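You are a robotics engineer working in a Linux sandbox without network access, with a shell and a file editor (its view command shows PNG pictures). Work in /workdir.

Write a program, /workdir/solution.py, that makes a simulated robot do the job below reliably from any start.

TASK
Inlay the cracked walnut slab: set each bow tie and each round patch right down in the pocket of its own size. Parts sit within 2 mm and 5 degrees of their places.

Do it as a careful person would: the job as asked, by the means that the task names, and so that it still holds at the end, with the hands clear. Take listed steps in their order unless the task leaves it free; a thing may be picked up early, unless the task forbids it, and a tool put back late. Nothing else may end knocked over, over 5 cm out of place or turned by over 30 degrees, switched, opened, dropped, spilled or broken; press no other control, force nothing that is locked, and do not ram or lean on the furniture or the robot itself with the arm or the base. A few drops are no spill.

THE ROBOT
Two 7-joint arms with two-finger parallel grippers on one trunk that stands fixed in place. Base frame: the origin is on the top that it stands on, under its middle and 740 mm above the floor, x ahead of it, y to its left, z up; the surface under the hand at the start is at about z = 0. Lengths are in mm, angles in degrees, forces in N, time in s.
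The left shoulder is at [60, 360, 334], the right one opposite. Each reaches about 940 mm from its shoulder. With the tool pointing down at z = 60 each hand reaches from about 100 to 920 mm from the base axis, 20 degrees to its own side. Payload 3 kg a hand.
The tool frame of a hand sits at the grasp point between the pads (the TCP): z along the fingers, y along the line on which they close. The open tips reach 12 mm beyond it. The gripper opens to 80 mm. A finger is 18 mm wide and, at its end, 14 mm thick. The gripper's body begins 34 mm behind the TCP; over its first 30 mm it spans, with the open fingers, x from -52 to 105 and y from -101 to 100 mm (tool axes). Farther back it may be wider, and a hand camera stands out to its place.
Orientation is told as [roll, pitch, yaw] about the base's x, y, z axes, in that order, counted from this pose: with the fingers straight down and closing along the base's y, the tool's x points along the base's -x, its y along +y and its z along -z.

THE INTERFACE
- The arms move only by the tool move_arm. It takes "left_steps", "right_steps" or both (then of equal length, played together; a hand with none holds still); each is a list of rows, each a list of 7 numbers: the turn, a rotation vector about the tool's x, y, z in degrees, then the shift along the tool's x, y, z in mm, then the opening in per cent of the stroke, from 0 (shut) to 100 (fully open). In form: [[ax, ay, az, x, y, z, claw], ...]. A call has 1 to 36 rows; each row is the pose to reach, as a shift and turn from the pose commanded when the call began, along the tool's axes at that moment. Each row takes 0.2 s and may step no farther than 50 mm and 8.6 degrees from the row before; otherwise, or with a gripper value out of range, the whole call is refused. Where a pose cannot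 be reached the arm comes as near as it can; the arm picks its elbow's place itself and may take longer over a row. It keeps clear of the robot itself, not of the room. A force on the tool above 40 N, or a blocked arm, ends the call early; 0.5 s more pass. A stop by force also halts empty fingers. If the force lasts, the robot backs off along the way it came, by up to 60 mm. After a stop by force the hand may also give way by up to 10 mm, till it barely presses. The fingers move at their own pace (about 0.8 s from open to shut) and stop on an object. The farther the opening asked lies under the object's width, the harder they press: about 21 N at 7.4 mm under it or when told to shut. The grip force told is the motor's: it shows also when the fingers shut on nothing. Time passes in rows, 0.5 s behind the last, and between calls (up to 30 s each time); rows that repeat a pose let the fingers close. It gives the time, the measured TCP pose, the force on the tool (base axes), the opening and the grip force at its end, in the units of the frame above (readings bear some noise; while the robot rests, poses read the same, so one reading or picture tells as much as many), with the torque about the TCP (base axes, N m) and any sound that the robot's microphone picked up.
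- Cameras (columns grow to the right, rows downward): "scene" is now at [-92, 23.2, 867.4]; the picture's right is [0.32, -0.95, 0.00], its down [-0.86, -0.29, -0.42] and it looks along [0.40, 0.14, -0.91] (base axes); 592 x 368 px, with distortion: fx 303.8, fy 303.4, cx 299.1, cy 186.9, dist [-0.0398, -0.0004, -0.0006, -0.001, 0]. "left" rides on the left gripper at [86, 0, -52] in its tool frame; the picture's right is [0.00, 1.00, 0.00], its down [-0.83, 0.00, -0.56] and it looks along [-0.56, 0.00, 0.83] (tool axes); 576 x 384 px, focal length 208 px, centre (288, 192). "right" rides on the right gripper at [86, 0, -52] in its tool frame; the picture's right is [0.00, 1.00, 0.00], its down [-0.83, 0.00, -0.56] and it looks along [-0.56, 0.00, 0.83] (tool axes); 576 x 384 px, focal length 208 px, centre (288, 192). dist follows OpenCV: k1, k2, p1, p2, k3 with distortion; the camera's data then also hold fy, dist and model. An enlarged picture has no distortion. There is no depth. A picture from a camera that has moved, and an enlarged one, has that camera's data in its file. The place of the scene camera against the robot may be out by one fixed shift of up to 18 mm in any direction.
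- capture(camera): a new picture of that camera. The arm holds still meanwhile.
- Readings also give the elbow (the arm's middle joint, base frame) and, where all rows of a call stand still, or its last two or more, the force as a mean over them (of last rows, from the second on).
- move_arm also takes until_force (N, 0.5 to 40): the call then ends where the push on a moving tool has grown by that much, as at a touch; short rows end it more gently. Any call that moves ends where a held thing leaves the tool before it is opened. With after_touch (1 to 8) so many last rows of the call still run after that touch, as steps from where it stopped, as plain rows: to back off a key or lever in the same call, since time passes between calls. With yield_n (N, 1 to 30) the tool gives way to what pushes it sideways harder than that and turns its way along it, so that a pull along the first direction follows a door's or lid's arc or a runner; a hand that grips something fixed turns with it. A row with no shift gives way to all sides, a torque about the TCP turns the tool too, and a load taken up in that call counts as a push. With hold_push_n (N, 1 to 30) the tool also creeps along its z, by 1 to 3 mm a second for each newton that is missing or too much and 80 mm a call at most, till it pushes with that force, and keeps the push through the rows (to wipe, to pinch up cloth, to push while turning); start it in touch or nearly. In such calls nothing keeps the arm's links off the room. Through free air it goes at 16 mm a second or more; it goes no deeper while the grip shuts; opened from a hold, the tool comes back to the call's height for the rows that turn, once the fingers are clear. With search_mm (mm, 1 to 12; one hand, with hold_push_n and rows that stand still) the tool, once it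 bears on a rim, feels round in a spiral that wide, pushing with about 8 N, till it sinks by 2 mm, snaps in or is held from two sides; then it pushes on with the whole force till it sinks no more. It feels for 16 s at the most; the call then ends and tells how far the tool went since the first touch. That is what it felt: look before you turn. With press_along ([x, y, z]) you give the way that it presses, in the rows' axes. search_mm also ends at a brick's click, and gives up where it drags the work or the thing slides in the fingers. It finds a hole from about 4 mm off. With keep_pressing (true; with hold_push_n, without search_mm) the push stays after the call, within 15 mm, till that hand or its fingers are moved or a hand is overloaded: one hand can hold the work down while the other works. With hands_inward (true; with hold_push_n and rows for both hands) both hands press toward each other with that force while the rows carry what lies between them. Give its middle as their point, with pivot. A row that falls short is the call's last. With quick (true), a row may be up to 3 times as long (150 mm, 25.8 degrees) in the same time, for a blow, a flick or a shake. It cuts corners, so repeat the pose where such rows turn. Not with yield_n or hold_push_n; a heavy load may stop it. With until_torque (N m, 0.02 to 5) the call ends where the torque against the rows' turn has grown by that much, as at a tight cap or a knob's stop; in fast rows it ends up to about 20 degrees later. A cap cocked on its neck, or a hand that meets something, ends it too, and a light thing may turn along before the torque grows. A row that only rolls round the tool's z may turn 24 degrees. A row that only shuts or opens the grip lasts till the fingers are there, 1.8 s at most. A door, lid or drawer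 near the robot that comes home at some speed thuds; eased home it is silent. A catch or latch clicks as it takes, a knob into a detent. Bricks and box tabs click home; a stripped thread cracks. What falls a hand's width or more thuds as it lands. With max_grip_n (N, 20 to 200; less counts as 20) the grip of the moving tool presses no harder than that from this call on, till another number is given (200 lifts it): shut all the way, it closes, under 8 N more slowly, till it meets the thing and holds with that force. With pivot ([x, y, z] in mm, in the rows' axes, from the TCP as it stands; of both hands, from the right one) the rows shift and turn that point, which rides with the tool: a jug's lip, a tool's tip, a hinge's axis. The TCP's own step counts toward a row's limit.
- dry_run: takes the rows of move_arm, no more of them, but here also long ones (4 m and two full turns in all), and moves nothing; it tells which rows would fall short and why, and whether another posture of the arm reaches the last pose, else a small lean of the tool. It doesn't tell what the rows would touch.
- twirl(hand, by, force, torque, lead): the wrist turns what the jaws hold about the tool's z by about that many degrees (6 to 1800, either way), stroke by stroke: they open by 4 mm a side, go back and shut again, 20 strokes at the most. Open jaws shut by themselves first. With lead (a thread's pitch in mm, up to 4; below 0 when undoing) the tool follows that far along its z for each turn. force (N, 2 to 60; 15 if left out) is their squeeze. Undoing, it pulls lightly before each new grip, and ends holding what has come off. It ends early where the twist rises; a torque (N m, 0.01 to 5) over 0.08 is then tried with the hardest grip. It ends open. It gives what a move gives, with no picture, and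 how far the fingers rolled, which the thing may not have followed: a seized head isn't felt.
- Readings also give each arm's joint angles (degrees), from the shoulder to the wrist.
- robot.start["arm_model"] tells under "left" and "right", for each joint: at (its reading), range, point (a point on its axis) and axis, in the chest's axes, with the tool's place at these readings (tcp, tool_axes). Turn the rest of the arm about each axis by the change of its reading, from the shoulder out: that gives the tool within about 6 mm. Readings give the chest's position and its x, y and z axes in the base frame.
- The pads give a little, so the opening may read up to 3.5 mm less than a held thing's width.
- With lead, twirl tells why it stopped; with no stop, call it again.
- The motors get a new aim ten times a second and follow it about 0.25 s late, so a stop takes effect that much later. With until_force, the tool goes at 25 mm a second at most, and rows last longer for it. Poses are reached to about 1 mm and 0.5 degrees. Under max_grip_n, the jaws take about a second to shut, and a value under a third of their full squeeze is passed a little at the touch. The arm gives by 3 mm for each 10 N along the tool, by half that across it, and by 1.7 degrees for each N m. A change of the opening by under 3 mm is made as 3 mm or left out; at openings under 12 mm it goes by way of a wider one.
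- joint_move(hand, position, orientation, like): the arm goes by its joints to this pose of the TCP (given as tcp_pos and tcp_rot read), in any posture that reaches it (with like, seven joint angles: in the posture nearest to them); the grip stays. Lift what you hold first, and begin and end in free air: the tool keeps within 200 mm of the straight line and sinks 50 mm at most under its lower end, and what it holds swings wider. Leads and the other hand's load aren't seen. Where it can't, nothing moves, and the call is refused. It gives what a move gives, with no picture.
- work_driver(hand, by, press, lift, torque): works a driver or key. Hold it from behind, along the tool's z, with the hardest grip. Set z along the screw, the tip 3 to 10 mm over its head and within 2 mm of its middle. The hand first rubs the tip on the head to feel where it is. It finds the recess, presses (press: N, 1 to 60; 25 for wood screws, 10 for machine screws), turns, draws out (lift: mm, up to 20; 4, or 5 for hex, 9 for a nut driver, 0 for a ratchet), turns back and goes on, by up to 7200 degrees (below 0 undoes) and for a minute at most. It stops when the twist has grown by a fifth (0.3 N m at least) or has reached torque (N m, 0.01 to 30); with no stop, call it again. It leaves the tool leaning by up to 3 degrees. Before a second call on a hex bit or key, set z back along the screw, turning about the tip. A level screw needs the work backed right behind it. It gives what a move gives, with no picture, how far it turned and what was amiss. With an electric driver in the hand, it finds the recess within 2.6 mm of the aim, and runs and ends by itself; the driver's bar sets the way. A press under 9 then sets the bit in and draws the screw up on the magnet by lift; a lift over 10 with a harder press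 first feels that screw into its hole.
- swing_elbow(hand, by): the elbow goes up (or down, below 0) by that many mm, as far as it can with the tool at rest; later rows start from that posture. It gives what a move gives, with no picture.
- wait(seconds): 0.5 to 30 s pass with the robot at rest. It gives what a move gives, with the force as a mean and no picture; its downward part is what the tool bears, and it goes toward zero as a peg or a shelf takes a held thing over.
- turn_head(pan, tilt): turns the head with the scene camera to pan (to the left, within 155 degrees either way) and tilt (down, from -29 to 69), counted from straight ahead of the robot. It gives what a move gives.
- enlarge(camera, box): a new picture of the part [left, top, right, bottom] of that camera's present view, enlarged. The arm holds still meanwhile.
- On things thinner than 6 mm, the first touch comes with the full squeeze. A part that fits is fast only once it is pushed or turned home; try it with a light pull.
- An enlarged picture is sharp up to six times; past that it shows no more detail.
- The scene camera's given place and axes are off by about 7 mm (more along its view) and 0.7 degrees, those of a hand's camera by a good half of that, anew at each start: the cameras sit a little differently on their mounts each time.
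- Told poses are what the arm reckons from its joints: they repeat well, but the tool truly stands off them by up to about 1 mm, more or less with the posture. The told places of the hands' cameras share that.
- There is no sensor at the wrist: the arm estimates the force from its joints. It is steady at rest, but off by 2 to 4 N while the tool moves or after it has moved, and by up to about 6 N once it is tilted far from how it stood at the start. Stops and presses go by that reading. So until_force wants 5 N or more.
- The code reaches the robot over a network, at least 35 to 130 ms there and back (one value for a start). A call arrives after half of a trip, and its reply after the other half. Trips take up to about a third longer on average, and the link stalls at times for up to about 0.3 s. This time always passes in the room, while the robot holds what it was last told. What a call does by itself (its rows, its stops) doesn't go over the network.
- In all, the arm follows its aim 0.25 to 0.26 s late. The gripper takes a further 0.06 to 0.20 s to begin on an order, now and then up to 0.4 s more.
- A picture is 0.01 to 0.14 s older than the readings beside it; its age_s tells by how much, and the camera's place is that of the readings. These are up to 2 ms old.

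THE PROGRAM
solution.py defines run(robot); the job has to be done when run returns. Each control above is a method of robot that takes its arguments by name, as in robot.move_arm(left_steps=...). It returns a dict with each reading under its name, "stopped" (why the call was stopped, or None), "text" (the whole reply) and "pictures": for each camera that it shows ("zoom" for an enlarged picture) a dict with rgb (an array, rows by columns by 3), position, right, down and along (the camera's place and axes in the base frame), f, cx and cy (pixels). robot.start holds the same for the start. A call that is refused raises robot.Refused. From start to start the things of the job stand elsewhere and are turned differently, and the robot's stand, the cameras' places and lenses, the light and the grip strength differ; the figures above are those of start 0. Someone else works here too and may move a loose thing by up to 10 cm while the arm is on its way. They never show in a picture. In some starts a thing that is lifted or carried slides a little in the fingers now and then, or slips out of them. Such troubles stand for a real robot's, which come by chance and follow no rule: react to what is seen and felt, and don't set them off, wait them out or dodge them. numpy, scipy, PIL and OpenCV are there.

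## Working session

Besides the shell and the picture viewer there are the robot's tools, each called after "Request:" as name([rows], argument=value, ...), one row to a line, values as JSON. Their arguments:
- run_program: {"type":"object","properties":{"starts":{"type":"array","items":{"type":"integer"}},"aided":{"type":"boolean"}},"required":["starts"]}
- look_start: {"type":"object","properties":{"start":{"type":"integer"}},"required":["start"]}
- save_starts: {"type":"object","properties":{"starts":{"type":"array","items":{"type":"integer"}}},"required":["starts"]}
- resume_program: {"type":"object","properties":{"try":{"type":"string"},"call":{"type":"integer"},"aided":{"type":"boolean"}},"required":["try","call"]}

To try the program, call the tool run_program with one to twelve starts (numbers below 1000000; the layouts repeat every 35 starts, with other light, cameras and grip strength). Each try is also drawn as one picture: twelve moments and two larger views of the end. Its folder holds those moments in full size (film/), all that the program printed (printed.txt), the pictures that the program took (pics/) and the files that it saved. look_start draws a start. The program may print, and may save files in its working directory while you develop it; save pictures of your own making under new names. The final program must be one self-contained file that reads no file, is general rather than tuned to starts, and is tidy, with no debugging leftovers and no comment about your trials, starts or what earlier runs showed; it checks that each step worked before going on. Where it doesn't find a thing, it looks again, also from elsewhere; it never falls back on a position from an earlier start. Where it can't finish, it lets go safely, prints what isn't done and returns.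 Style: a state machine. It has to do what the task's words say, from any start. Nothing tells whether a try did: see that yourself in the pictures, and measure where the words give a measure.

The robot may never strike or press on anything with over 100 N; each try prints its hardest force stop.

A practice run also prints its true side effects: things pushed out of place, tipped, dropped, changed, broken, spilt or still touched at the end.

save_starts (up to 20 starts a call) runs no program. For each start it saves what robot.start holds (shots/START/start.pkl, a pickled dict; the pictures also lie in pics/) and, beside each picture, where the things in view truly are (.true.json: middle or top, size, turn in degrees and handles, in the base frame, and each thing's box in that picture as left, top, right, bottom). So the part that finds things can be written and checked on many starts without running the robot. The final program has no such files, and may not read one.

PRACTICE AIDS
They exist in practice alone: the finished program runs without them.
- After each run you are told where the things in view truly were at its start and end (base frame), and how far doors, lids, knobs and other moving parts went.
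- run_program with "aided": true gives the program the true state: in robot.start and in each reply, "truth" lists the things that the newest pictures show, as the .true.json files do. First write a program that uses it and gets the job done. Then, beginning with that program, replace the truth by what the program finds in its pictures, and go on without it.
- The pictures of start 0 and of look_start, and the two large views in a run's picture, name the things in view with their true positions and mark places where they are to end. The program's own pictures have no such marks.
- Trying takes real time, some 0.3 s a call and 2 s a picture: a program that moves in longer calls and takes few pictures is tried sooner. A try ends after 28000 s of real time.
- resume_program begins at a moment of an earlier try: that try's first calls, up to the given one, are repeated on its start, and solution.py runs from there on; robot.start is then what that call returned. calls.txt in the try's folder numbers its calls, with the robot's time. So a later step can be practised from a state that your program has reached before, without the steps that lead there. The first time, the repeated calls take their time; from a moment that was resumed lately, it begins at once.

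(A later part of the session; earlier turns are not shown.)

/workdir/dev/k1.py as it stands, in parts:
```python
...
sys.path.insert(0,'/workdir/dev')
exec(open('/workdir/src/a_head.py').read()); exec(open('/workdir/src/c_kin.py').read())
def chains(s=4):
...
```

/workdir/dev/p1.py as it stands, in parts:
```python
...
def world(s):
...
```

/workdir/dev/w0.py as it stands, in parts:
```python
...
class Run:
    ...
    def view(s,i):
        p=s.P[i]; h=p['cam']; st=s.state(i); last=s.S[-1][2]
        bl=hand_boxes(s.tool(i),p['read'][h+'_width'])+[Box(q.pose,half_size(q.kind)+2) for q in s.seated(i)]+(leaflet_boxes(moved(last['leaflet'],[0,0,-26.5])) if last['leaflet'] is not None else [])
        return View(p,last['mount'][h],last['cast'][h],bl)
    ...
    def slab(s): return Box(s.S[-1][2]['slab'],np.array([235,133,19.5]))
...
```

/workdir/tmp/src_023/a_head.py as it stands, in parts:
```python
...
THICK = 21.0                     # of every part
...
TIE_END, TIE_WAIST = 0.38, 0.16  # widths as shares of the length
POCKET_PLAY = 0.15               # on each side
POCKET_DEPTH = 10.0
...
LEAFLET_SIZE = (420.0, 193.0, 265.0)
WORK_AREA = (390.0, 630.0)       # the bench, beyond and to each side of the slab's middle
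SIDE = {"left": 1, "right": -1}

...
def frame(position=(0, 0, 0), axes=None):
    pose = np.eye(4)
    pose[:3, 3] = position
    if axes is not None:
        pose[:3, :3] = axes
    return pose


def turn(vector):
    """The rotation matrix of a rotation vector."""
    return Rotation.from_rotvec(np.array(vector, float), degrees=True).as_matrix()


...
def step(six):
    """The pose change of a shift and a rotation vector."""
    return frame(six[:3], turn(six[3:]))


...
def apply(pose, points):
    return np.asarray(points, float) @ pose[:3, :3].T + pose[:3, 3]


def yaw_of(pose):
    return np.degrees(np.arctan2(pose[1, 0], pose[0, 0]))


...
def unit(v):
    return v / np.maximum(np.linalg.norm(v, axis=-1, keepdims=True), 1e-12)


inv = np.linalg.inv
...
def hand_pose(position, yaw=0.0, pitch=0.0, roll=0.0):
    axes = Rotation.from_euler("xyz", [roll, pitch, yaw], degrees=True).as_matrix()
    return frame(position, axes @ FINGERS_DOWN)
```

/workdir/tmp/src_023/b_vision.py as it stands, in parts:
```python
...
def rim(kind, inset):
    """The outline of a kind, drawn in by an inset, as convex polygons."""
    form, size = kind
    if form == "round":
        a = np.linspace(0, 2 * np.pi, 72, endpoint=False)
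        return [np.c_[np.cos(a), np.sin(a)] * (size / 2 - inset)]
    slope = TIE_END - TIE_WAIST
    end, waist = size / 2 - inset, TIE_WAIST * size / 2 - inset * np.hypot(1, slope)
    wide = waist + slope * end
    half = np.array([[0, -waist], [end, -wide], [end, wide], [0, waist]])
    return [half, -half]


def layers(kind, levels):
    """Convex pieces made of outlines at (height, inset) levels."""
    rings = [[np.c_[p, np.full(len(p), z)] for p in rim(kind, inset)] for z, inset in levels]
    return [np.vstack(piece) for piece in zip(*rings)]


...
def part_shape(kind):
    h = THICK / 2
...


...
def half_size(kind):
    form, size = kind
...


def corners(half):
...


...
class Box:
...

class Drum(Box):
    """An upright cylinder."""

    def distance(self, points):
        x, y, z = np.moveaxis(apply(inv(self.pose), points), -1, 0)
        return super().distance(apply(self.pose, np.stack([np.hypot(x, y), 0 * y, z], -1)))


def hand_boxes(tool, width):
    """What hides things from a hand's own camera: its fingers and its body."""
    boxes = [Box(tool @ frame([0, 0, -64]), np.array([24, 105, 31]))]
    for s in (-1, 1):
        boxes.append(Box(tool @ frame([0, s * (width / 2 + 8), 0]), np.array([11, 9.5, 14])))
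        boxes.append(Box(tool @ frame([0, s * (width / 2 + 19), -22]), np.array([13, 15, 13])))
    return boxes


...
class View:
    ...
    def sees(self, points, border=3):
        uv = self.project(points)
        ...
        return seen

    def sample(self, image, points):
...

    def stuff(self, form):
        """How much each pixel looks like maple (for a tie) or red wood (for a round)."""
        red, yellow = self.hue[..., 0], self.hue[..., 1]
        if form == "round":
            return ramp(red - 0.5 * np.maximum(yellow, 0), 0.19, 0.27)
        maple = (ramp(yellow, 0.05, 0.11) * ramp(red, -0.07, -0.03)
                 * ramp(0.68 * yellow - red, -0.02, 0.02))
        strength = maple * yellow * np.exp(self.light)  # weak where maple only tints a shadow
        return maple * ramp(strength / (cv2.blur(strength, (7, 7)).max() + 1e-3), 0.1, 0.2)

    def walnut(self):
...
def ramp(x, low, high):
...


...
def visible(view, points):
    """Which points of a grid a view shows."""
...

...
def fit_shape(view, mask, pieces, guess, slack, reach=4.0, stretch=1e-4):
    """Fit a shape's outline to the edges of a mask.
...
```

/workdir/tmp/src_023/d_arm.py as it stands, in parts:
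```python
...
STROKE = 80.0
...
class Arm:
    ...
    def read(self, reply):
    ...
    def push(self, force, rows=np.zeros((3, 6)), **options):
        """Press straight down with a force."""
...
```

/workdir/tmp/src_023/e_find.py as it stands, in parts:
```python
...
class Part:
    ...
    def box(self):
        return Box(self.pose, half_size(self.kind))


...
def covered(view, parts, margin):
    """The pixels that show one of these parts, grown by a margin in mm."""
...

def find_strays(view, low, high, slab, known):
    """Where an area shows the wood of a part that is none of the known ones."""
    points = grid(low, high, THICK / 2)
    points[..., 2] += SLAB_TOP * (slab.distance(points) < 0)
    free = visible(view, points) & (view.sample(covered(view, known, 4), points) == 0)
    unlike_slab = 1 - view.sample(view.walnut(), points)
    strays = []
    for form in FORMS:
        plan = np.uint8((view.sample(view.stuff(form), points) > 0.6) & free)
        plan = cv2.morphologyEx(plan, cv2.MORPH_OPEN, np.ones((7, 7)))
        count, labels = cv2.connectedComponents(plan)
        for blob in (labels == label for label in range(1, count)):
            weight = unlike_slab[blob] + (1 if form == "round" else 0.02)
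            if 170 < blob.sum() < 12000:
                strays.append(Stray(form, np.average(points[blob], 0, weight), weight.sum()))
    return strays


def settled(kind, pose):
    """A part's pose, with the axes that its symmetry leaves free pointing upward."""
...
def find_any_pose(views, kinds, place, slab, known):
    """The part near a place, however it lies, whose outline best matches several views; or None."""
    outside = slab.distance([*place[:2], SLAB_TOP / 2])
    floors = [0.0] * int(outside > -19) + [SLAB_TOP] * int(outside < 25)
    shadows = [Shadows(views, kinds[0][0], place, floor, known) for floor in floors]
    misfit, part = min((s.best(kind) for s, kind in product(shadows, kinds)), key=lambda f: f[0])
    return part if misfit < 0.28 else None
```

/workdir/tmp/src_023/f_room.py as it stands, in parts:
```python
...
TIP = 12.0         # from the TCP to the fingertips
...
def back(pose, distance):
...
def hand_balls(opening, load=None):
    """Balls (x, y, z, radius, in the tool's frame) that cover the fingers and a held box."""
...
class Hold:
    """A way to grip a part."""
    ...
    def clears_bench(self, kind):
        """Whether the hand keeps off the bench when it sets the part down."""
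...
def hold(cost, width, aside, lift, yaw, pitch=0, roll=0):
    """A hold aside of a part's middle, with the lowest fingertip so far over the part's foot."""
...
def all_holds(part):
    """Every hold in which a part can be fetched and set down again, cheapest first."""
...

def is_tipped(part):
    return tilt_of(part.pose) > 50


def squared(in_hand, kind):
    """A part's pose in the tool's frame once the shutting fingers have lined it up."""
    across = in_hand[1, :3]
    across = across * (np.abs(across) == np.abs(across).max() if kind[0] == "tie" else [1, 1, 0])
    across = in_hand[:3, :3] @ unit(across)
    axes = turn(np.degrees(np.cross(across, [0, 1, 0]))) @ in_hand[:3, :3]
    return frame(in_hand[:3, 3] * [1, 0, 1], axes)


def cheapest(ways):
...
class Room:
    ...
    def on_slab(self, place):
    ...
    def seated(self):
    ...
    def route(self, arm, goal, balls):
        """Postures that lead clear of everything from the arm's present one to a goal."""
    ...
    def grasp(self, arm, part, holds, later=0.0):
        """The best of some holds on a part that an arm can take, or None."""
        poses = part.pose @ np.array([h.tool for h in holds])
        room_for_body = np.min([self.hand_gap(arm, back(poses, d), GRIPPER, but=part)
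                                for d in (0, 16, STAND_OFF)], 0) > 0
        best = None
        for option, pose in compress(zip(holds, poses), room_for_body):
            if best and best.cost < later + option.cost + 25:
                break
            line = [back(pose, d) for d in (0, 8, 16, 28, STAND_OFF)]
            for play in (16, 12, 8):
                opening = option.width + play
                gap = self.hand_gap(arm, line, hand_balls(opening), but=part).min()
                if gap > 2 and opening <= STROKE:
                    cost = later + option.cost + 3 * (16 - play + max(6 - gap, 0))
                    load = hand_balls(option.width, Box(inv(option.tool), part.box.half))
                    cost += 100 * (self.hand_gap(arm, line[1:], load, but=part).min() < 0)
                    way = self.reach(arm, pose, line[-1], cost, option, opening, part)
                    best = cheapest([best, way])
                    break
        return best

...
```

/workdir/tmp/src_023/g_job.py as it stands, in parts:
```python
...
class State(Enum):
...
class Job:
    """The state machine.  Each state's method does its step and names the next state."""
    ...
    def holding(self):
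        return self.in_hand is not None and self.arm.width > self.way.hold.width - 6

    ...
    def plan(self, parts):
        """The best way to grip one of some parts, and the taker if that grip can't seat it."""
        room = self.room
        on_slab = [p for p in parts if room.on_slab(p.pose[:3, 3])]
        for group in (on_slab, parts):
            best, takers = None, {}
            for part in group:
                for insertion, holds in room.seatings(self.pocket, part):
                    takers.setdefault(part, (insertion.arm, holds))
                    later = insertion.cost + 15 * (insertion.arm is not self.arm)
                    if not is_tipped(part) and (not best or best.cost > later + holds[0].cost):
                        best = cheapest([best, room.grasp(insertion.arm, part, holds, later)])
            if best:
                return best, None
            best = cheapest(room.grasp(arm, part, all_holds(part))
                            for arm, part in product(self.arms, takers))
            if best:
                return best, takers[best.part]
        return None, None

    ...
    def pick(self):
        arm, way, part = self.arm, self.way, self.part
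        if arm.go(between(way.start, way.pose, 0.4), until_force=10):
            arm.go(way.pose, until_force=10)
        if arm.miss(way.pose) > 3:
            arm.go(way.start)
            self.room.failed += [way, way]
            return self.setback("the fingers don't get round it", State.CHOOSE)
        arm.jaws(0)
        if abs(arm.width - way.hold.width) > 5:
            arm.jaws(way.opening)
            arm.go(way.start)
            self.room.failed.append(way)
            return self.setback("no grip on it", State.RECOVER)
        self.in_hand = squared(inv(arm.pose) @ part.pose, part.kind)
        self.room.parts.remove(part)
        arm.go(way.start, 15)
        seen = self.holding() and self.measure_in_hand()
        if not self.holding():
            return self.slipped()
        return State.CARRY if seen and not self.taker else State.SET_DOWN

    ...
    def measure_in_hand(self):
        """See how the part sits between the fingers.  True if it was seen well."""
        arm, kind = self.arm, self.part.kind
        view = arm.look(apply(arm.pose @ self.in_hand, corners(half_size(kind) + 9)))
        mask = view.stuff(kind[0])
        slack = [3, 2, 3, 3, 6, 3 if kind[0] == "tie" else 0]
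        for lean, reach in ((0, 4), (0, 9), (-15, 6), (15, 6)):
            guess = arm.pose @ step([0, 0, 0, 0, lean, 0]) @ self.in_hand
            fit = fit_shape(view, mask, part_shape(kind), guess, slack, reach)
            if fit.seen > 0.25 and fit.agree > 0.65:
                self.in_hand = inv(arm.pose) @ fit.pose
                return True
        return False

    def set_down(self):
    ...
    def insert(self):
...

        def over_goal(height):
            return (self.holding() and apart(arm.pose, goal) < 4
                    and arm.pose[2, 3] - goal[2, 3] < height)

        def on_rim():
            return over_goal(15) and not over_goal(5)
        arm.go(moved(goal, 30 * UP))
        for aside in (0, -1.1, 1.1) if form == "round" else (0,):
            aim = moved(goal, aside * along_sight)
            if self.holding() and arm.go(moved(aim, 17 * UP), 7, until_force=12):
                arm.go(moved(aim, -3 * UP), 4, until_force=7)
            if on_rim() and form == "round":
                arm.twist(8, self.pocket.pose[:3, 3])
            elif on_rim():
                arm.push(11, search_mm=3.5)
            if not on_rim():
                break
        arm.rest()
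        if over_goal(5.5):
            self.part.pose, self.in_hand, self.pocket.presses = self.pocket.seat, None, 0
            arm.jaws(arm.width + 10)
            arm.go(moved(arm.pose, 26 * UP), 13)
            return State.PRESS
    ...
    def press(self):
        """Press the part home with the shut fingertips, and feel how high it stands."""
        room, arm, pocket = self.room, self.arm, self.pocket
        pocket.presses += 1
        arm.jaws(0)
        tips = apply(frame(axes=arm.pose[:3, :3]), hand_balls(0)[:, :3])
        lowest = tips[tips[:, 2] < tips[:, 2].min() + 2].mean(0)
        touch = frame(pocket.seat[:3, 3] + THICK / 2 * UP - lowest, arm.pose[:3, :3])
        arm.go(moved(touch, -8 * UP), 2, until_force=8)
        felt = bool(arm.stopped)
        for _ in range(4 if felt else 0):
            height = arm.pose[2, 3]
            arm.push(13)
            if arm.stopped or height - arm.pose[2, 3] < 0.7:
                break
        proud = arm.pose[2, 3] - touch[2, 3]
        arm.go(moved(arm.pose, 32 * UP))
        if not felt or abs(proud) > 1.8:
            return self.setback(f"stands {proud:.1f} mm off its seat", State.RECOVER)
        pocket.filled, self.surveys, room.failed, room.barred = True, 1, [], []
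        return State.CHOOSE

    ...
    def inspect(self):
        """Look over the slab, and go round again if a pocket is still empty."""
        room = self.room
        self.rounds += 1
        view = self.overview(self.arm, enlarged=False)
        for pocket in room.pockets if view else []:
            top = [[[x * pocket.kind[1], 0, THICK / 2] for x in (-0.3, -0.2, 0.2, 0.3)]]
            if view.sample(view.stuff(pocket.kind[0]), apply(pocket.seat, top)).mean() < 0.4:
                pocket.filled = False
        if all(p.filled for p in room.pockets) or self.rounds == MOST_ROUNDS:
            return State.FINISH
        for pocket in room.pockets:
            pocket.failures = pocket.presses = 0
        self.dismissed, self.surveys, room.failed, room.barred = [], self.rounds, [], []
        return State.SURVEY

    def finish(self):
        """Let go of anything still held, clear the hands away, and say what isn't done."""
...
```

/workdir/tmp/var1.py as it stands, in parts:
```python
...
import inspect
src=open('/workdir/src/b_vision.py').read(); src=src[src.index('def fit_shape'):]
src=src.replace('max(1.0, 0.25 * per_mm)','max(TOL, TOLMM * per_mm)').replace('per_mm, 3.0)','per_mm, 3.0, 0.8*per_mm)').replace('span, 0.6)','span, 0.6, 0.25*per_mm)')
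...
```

View /workdir/tmp/a.png

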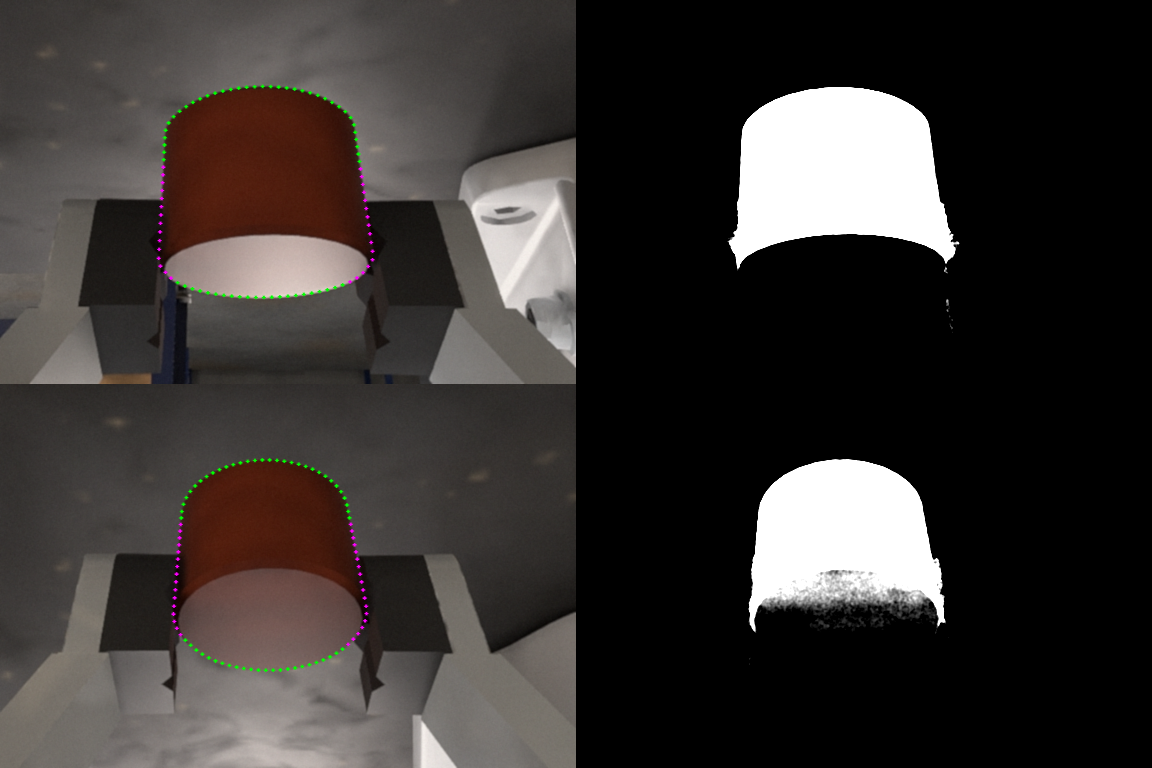

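```bash
cd /workdir; python3 - <<'E'
def sub(f,a,b):
    s=open(f).read(); assert s.count(a)==1,(f,a,s.count(a)); open(f,'w').write(s.replace(a,b))
a,b,e,f,g=['src/'+n for n in('a_head.py','b_vision.py','e_find.py','f_room.py','g_job.py')]
sub(b,'''        return maple * ramp(strength / (cv2.blur(strength, (7, 7)).max() + 1e-3), 0.1, 0.2)
''','''        maple *= ramp(strength / (cv2.blur(strength, (7, 7)).max() + 1e-3), 0.1, 0.2)
        return np.maximum(maple, self.glare_within(maple))

    def glare_within(self, mask):
        """The over-exposed patches, whose own colour is lost, that border on a mask."""
        count, labels = cv2.connectedComponents(np.uint8(self.rgb[..., 0] > 240))
        grown = np.int32(cv2.dilate(np.float32(labels), np.ones((5, 5))))
        border = (grown * (labels == 0)).ravel()
        share = np.bincount(border, mask.ravel(), count) / (np.bincount(border, None, count) + 8)
        return ramp(share, 0.15, 0.25)[labels] * (labels > 0)
''')
sub(b,'''class Drum(Box):
    """An upright cylinder."""
''','''class Drum(Box):
    """A cylinder about its own z."""
''')
sub(b,'''def hand_boxes(tool, width):''','''class Bow(Box):
    """A bow tie along its own x."""

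    def distance(self, points):
        x, y, _ = np.moveaxis(np.abs(apply(inv(self.pose), points)), -1, 0)
        flank = (y - TIE_WAIST * self.half[0] - TIE_SLOPE * x) / np.hypot(1, TIE_SLOPE)
        return np.maximum(super().distance(points), flank)


def hand_boxes(tool, width):''')
sub(b,'''    slope = TIE_END - TIE_WAIST
    end, waist = size / 2 - inset, TIE_WAIST * size / 2 - inset * np.hypot(1, slope)
    wide = waist + slope * end
''','''    end, waist = size / 2 - inset, TIE_WAIST * size / 2 - inset * np.hypot(1, TIE_SLOPE)
    wide = waist + TIE_SLOPE * end
''')
sub(a,'''POCKET_PLAY = 0.15 ''','''TIE_SLOPE = TIE_END - TIE_WAIST
POCKET_PLAY = 0.15 ''')
sub(a,'''WORK_AREA = (390.0, 630.0)       # the bench, beyond and to each side of the slab's middle
''','''WORK_AREA = (390.0, 630.0)       # free of furniture, beyond and to each side of the slab's middle
BENCH_SIDE = 590.0               # past this, the pale wood of the next bench may begin
''')
sub(e,'''        return Box(self.pose, half_size(self.kind))
''','''        return (Bow if self.kind[0] == "tie" else Drum)(self.pose, half_size(self.kind))
''')
sub(e,'''    low, high, slab, known):''' if False else '''    free = visible(view, points) & (view.sample(covered(view, known, 4), points) == 0)
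''','''    free = visible(view, points) & (view.sample(covered(view, known, 4), points) == 0)
    free &= np.abs(points[..., 1] - slab.pose[1, 3]) < BENCH_SIDE
''')
sub(e,'''    misfit, part = min((s.best(kind) for s, kind in product(shadows, kinds)), key=lambda f: f[0])
    return part if misfit < 0.28 else None
''','''    misfit, part = min((s.best(kind) for s, kind in product(shadows, kinds)), key=lambda f: f[0])
    around = apply(part.pose, corners(part.box.half + 4))
    in_view = sum(view.sees(around).mean() > 0.6 for view in views)
    return part if misfit < 0.28 and in_view > 1 else None
''')
sub(g,'''        for lean, reach in ((0, 4), (0, 9), (-15, 6), (15, 6)):
            guess = arm.pose @ step([0, 0, 0, 0, lean, 0]) @ self.in_hand
            fit = fit_shape(view, mask, part_shape(kind), guess, slack, reach)
            if fit.seen > 0.25 and fit.agree > 0.65:
                self.in_hand = inv(arm.pose) @ fit.pose
                return True
        return False
''','''        best, least = None, 0.5  # glare on its top may hide half of its outline
        for lean, reach in ((0, 4), (0, 9), (-15, 6), (15, 6)):
            guess = arm.pose @ step([0, 0, 0, 0, lean, 0]) @ self.in_hand
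            fit = fit_shape(view, mask, part_shape(kind), guess, slack, reach)
            if fit.seen > 0.25 and fit.agree > least:
                best, least = fit, fit.agree + 0.15
            if least > 1:
                break
        if best:
            self.in_hand = inv(arm.pose) @ best.pose
        return bool(best)
''')
sub(g,'''        for aside in (0, -1.1, 1.1) if form == "round" else (0,):
''','''        for aside, search in ((0, 1.5), (-1.1, 2.5), (1.1, 3.5)):
''')
sub(g,"search_mm=3.5","search_mm=search")
sub(g,'''        for _ in range(4 if felt else 0):
            height = arm.pose[2, 3]
            arm.push(13)
            if arm.stopped or height - arm.pose[2, 3] < 0.7:
                break
        proud = arm.pose[2, 3] - touch[2, 3]
''','''        proud, before = arm.pose[2, 3] - touch[2, 3], np.inf
        while felt and 0.7 < proud < before - 0.5:
            arm.push(13)
            proud, before = min(proud, arm.pose[2, 3] - touch[2, 3]), proud
''')
sub(g,'''        self.dismissed, self.surveys, room.failed, room.barred = [], self.rounds, [], []
        return State.SURVEY
''','''        self.dismissed, self.surveys, room.failed, room.barred = [], self.rounds, [], []
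        room.parts = [part for part in room.parts if not part.examined]
        return State.SURVEY
''')
E
cat > dev/mc.py <<'E'
exec(open('/workdir/dev/p1.py').read().split("if __name__")[0])
exec(open('/workdir/src/g_job.py').read())
from multiprocessing import Pool
def pts(kind,pose):
    P=np.vstack([ (p[i]+(p[(i+1)%len(p)]-p[i])*t) for p in layers(kind,[(0,0)]) for i in range(len(p)) for t in ([0] if kind[0]=='round' else np.linspace(0,1,12))])
    return apply(pose,np.vstack([P+[0,0,z] for z in (-10.5,-5,0,5,10.5)]))
def case(seed):
    rng=np.random.default_rng(seed); s=int(rng.integers(35)); room,_=world(s); room.parts=[]
    class R: start=pickle.load(open(f'/workdir/shots/{s}/start.pkl','rb'))
    J=Job(R); J.room=room; J.arms=room.arms; J.arm=room.arms[0]
    for a in room.arms: a.joints=a.parked
    k=int(rng.integers(2,13)); 
    for p in room.pockets[:k]: p.filled=True
    J.pocket=room.pockets[k]; kind=J.pocket.kind; half=half_size(kind)
    side=rng.random()<0.5; where=rng.choice(['slab','slab','edge','top'])
    c=room.slab.pose[:2,3]
    for _ in range(20000):
        ax=turn([0,0,rng.uniform(0,360)])@(turn([90,0,0]) if side else np.eye(3)); h=half[1] if side else half[2]
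        if where=='edge':
            xy=c+rng.uniform(-1,1,2)*[190,290]; pose=frame([*xy,h],ax); P=pts(kind,pose)
            d=min(b.distance(P).min() for b in [room.slab]+room.bases); 
            if 0<d<8 and min(b.distance(P).min() for b in room.leaflet)>-8 and xy[0]>100: break
        elif where=='slab':
            xy=c+rng.uniform(-1,1,2)*[110,225]; pose=frame([*xy,39+h],ax); P=pts(kind,pose)
            if 0<min(p.box.distance(P).min() for p in room.seated())<3: break
        else:
            q=room.seated()[rng.integers(k)]; tilt=rng.choice([0,1]) if kind[0]=='tie' else 0
            pose=frame([*(q.pose[:2,3]+rng.uniform(-8,8,2)),50+h],ax)
            if tilt:
                side=False; ax=turn([0,0,rng.uniform(0,360)])@turn([0,rng.uniform(10,25),0]); pose=frame([*(q.pose[:2,3]+rng.uniform(-40,40,2)),0],ax)
                pose[2,3]=39-pts(kind,pose)[:,2].min(); P=pts(kind,pose)
                if not 0<min(p.box.distance(P).min() for p in room.seated())<1.5: continue
            break
    else: return None
    part=Part(kind,settled(kind,pose),True); room.parts=[part]; t=time.time()
    way,taker=J.plan([part]); ok='none'
    if way:
        ok='ok'
        if room.route(way.arm,way.posture,hand_balls(80)) is None: ok='noroute'
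    return seed,where,'side' if side else 'flat',kind,ok,round(way.cost) if way else 0,(pose[:2,3]-c).round().tolist(),round(yaw_of(pose)),c.tolist(),round(time.time()-t,1)
if __name__=='__main__':
    with Pool(2) as p: O=[o for o in p.map(case,eval(sys.argv[1]),1) if o]
    from collections import Counter
    C=Counter((o[1],o[2],o[3][0],o[4]) for o in O)
    for k in sorted({k[:3] for k in C}): print(k,{r:C[k+(r,)] for r in('ok','none','noroute') if C[k+(r,)]})
    for o in O:
        if o[4]!='ok': print(*o)
    print('max time',max(o[-1] for o in O))
E
time python3 dev/mc.py "range(240)" | sed 's/np.str_//g'
```

```text
(('edge'), 'flat', 'round') {'ok': 16, 'none': 2}
(('edge'), 'flat', 'tie') {'ok': 8, 'none': 1}
(('edge'), 'side', 'round') {'ok': 2, 'none': 9}
(('edge'), 'side', 'tie') {'ok': 4, 'none': 8}
(('slab'), 'flat', 'round') {'ok': 41}
(('slab'), 'flat', 'tie') {'ok': 36}
(('slab'), 'side', 'round') {'ok': 21, 'none': 8}
(('slab'), 'side', 'tie') {'ok': 24, 'none': 2}
(('top'), 'flat', 'round') {'ok': 21}
(('top'), 'flat', 'tie') {'ok': 17}
(('top'), 'side', 'round') {'ok': 13}
(('top'), 'side', 'tie') {'ok': 7}
17 slab side ('round', 20) none 0 [15.0, 49.0] 13 [360.0, -40.0] 5.0
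31 edge side ('round', 20) none 0 [151.0, 198.0] -117 [310.0, 110.0] 2.3
42 slab side ('round', 25) none 0 [63.0, -167.0] -86 [310.0, -190.0] 4.1
46 edge side ('round', 20) none 0 [145.0, -0.0] -91 [360.0, 160.0] 2.0
51 slab side ('round', 20) none 0 [18.0, 106.0] -20 [310.0, -190.0] 4.2
80 edge side ('round', 25) none 0 [150.0, 126.0] 105 [360.0, 60.0] 1.8
81 edge side ('tie', 48) none 0 [-148.0, 245.0] -88 [310.0, -190.0] 0.7
85 edge side ('tie', 72) none 0 [-162.0, 214.0] -114 [360.0, 160.0] 0.4
86 slab side ('round', 35) none 0 [56.0, 167.0] -33 [360.0, 160.0] 3.2
88 edge flat ('tie', 60) none 0 [156.0, 29.0] 99 [360.0, 160.0] 0.5
97 edge side ('round', 30) none 0 [130.0, -257.0] 147 [360.0, -40.0] 1.4
103 edge side ('tie', 60) none 0 [156.0, 131.0] 80 [310.0, 110.0] 0.5
111 edge side ('tie', 72) none 0 [-159.0, -188.0] 73 [360.0, 160.0] 0.5
120 edge side ('round', 20) none 0 [-144.0, 197.0] 90 [310.0, -190.0] 2.0
122 edge side ('round', 20) none 0 [150.0, 186.0] -146 [310.0, -190.0] 1.9
125 slab side ('round', 20) none 0 [58.0, -111.0] -122 [310.0, -190.0] 4.0
129 edge side ('tie', 48) none 0 [50.0, 252.0] 17 [310.0, 110.0] 0.6
131 edge flat ('round', 30) none 0 [-185.0, 224.0] -106 [360.0, 160.0] 1.3
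149 edge side ('tie', 72) none 0 [-188.0, 133.0] -146 [360.0, 160.0] 0.4
168 edge side ('tie', 60) none 0 [159.0, -169.0] -68 [310.0, -190.0] 0.5
176 edge side ('round', 20) none 0 [57.0, 248.0] -160 [360.0, -40.0] 2.5
177 slab side ('tie', 48) none 0 [39.0, 54.0] 160 [360.0, 160.0] 1.5
193 edge side ('tie', 48) none 0 [-165.0, 27.0] 47 [360.0, 60.0] 0.7
206 slab side ('round', 20) none 0 [1.0, 115.0] -160 [310.0, -190.0] 4.2
215 edge side ('round', 20) none 0 [-149.0, 17.0] 122 [310.0, -190.0] 2.0
218 edge flat ('round', 20) none 0 [-144.0, 133.0] 75 [360.0, -140.0] 14.3
220 slab side ('round', 20) none 0 [48.0, -61.0] 105 [360.0, 160.0] 4.2
224 slab side ('tie', 48) none 0 [64.0, 61.0] 39 [360.0, -140.0] 1.5
234 slab side ('round', 25) none 0 [26.0, 163.0] 62 [310.0, -190.0] 4.1
236 edge side ('round', 20) none 0 [153.0, -227.0] -127 [310.0, -190.0] 2.1
max time 14.3
real	3m50.287s
user	7m26.647s
sys	0m8.495s
```

```bash
cd /workdir; python3 - <<'E'
def sub(f,a,b):
    s=open(f).read(); assert s.count(a)==1,(f,a,s.count(a)); open(f,'w').write(s.replace(a,b))
a,b,e,f,g=['src/'+n for n in('a_head.py','b_vision.py','e_find.py','f_room.py','g_job.py')]
sub(f,'''def is_tipped(part):''','''def pinching_holds(part):
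    """Holds from above at any yaw, on whatever comes between the pads: for a wedged part."""
    ring = np.vstack([np.linspace(p, np.roll(p, 1, 0), 25 if len(p) == 4 else 1).reshape(-1, 2)
                      for p in rim(part.kind, 0)])
    skin = np.array([[x, y, z] for x, y in ring for z in np.linspace(-THICK / 2, THICK / 2, 15)])
    height, up = skin @ part.pose[2, :3], np.eye(3)[part.pose[2, :3].argmax()]
    holds = []
    for yaw, pitch, aside, depth in product(range(0, 360, 15), (0, -12, 12, -25, 25, -40, 40),
                                            (0, -4, 4, -8, 8), (6, 11, 17)):
        tips = part.pose[:3, 3] + turn([0, 0, yaw]) @ [aside, 0, height.max() - depth]
        tool = inv(part.pose) @ back(hand_pose(tips, yaw, pitch), TIP)
        x, y, z = apply(inv(tool), skin).T
        outer, inner = (y[(np.abs(x) < 9 - edge) & (z < TIP - edge)] for edge in (0, 1.5))
        if len(inner) > 10 and 12 < np.ptp(outer) < min(np.ptp(inner) + 0.8, STROKE - 8):
            middle = frame([0, (outer.min() + outer.max()) / 2, 0])
            cost = abs(pitch) + 6 * abs(aside) + 4 * abs(depth - 12) + np.ptp(outer)
            holds.append(Hold(cost, tool @ middle, np.ptp(outer), tuple(up)))
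    return sorted((h for h in holds if h.clears_bench(part.kind)), key=lambda h: h.cost)


def is_tipped(part):''')
sub(f,'''    across = in_hand[1, :3]
    across = across * (np.abs(across) == np.abs(across).max() if kind[0] == "tie" else [1, 1, 0])
    across = in_hand[:3, :3] @ unit(across)
    axes = turn(np.degrees(np.cross(across, [0, 1, 0]))) @ in_hand[:3, :3]
''','''    faces = np.eye(3) if kind[0] == "tie" else np.array([[1, 1, 0], [0, 0, 1]])
    across = in_hand[:3, :3] @ unit(max(faces * in_hand[1, :3], key=np.linalg.norm))
    if across[1] < 0.94:  # so far askew, it stays on its edges
        return in_hand
    axes = turn(np.degrees(np.cross(across, [0, 1, 0]))) @ in_hand[:3, :3]
''')
sub(f,'''        poses = part.pose @ np.array([h.tool for h in holds])
''','''        if not holds:
            return None
        poses = part.pose @ np.array([h.tool for h in holds])
''')
sub(g,'''        on_slab = [p for p in parts if room.on_slab(p.pose[:3, 3])]
        for group in (on_slab, parts):
            best, takers = None, {}
''','''        on_slab = [p for p in parts if room.on_slab(p.pose[:3, 3])]
        for group in (on_slab, [p for p in parts if p not in on_slab]):
            best, takers = None, {}
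''')
sub(g,'''            best = cheapest(room.grasp(arm, part, all_holds(part))
                            for arm, part in product(self.arms, takers))
            if best:
                return best, takers[best.part]
''','''            for holds_of in (all_holds, pinching_holds):
                best = cheapest(room.grasp(arm, part, holds) for part in takers
                                for arm, holds in product(self.arms, [holds_of(part)]))
                if best:
                    return best, takers[best.part]
''')
sub(g,"self.arm.width > self.way.hold.width - 6","self.arm.width > min(self.way.hold.width - 6, 12)")
sub(g,"        if abs(arm.width - way.hold.width) > 5:","        if not min(way.hold.width - 5, 15) < arm.width < way.hold.width + 5:")
E
time python3 dev/mc.py "[17,31,42,46,51,80,81,85,86,88,97,103,111,120,122,125,129,131,149,168,176,177,193,206,215,218,220,224,234,236]" | sed 's/np.str_//g'
```

```text
(('edge'), 'flat', 'round') {'ok': 1, 'none': 1}
(('edge'), 'flat', 'tie') {'none': 1}
(('edge'), 'side', 'round') {'ok': 5, 'none': 4}
(('edge'), 'side', 'tie') {'ok': 4, 'none': 4}
(('slab'), 'side', 'round') {'ok': 8}
(('slab'), 'side', 'tie') {'ok': 2}
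31 edge side ('round', 20) none 0 [151.0, 198.0] -117 [310.0, 110.0] 3.1
46 edge side ('round', 20) none 0 [145.0, -0.0] -91 [360.0, 160.0] 2.5
80 edge side ('round', 25) none 0 [150.0, 126.0] 105 [360.0, 60.0] 2.5
85 edge side ('tie', 72) none 0 [-162.0, 214.0] -114 [360.0, 160.0] 1.0
88 edge flat ('tie', 60) none 0 [156.0, 29.0] 99 [360.0, 160.0] 1.1
103 edge side ('tie', 60) none 0 [156.0, 131.0] 80 [310.0, 110.0] 1.1
111 edge side ('tie', 72) none 0 [-159.0, -188.0] 73 [360.0, 160.0] 2.1
122 edge side ('round', 20) none 0 [150.0, 186.0] -146 [310.0, -190.0] 2.5
131 edge flat ('round', 30) none 0 [-185.0, 224.0] -106 [360.0, 160.0] 2.1
149 edge side ('tie', 72) none 0 [-188.0, 133.0] -146 [360.0, 160.0] 0.7
max time 17.0
real	0m51.723s
user	1m38.419s
sys	0m2.425s
```

```bash
cd /workdir; ls; wc -l src/*; cat dev/build.sh
```

```text
__pycache__
dev
pics
runs
shots
solution.py
src
start0
tmp
  116 src/a_head.py
  315 src/b_vision.py
  126 src/c_kin.py
  111 src/d_arm.py
  292 src/e_find.py
  426 src/f_room.py
  607 src/g_job.py
 1993 total
#!/bin/bash
# dev/build.sh [dev] : concatenate src/ into solution.py; with "dev" the logging wrapper is appended
cd /workdir; cat src/[a-g]_*.py > solution.py
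[ "$1" = dev ] && cat dev/log.py $2 >> solution.py
python3 -m py_compile solution.py && wc -l solution.py
```

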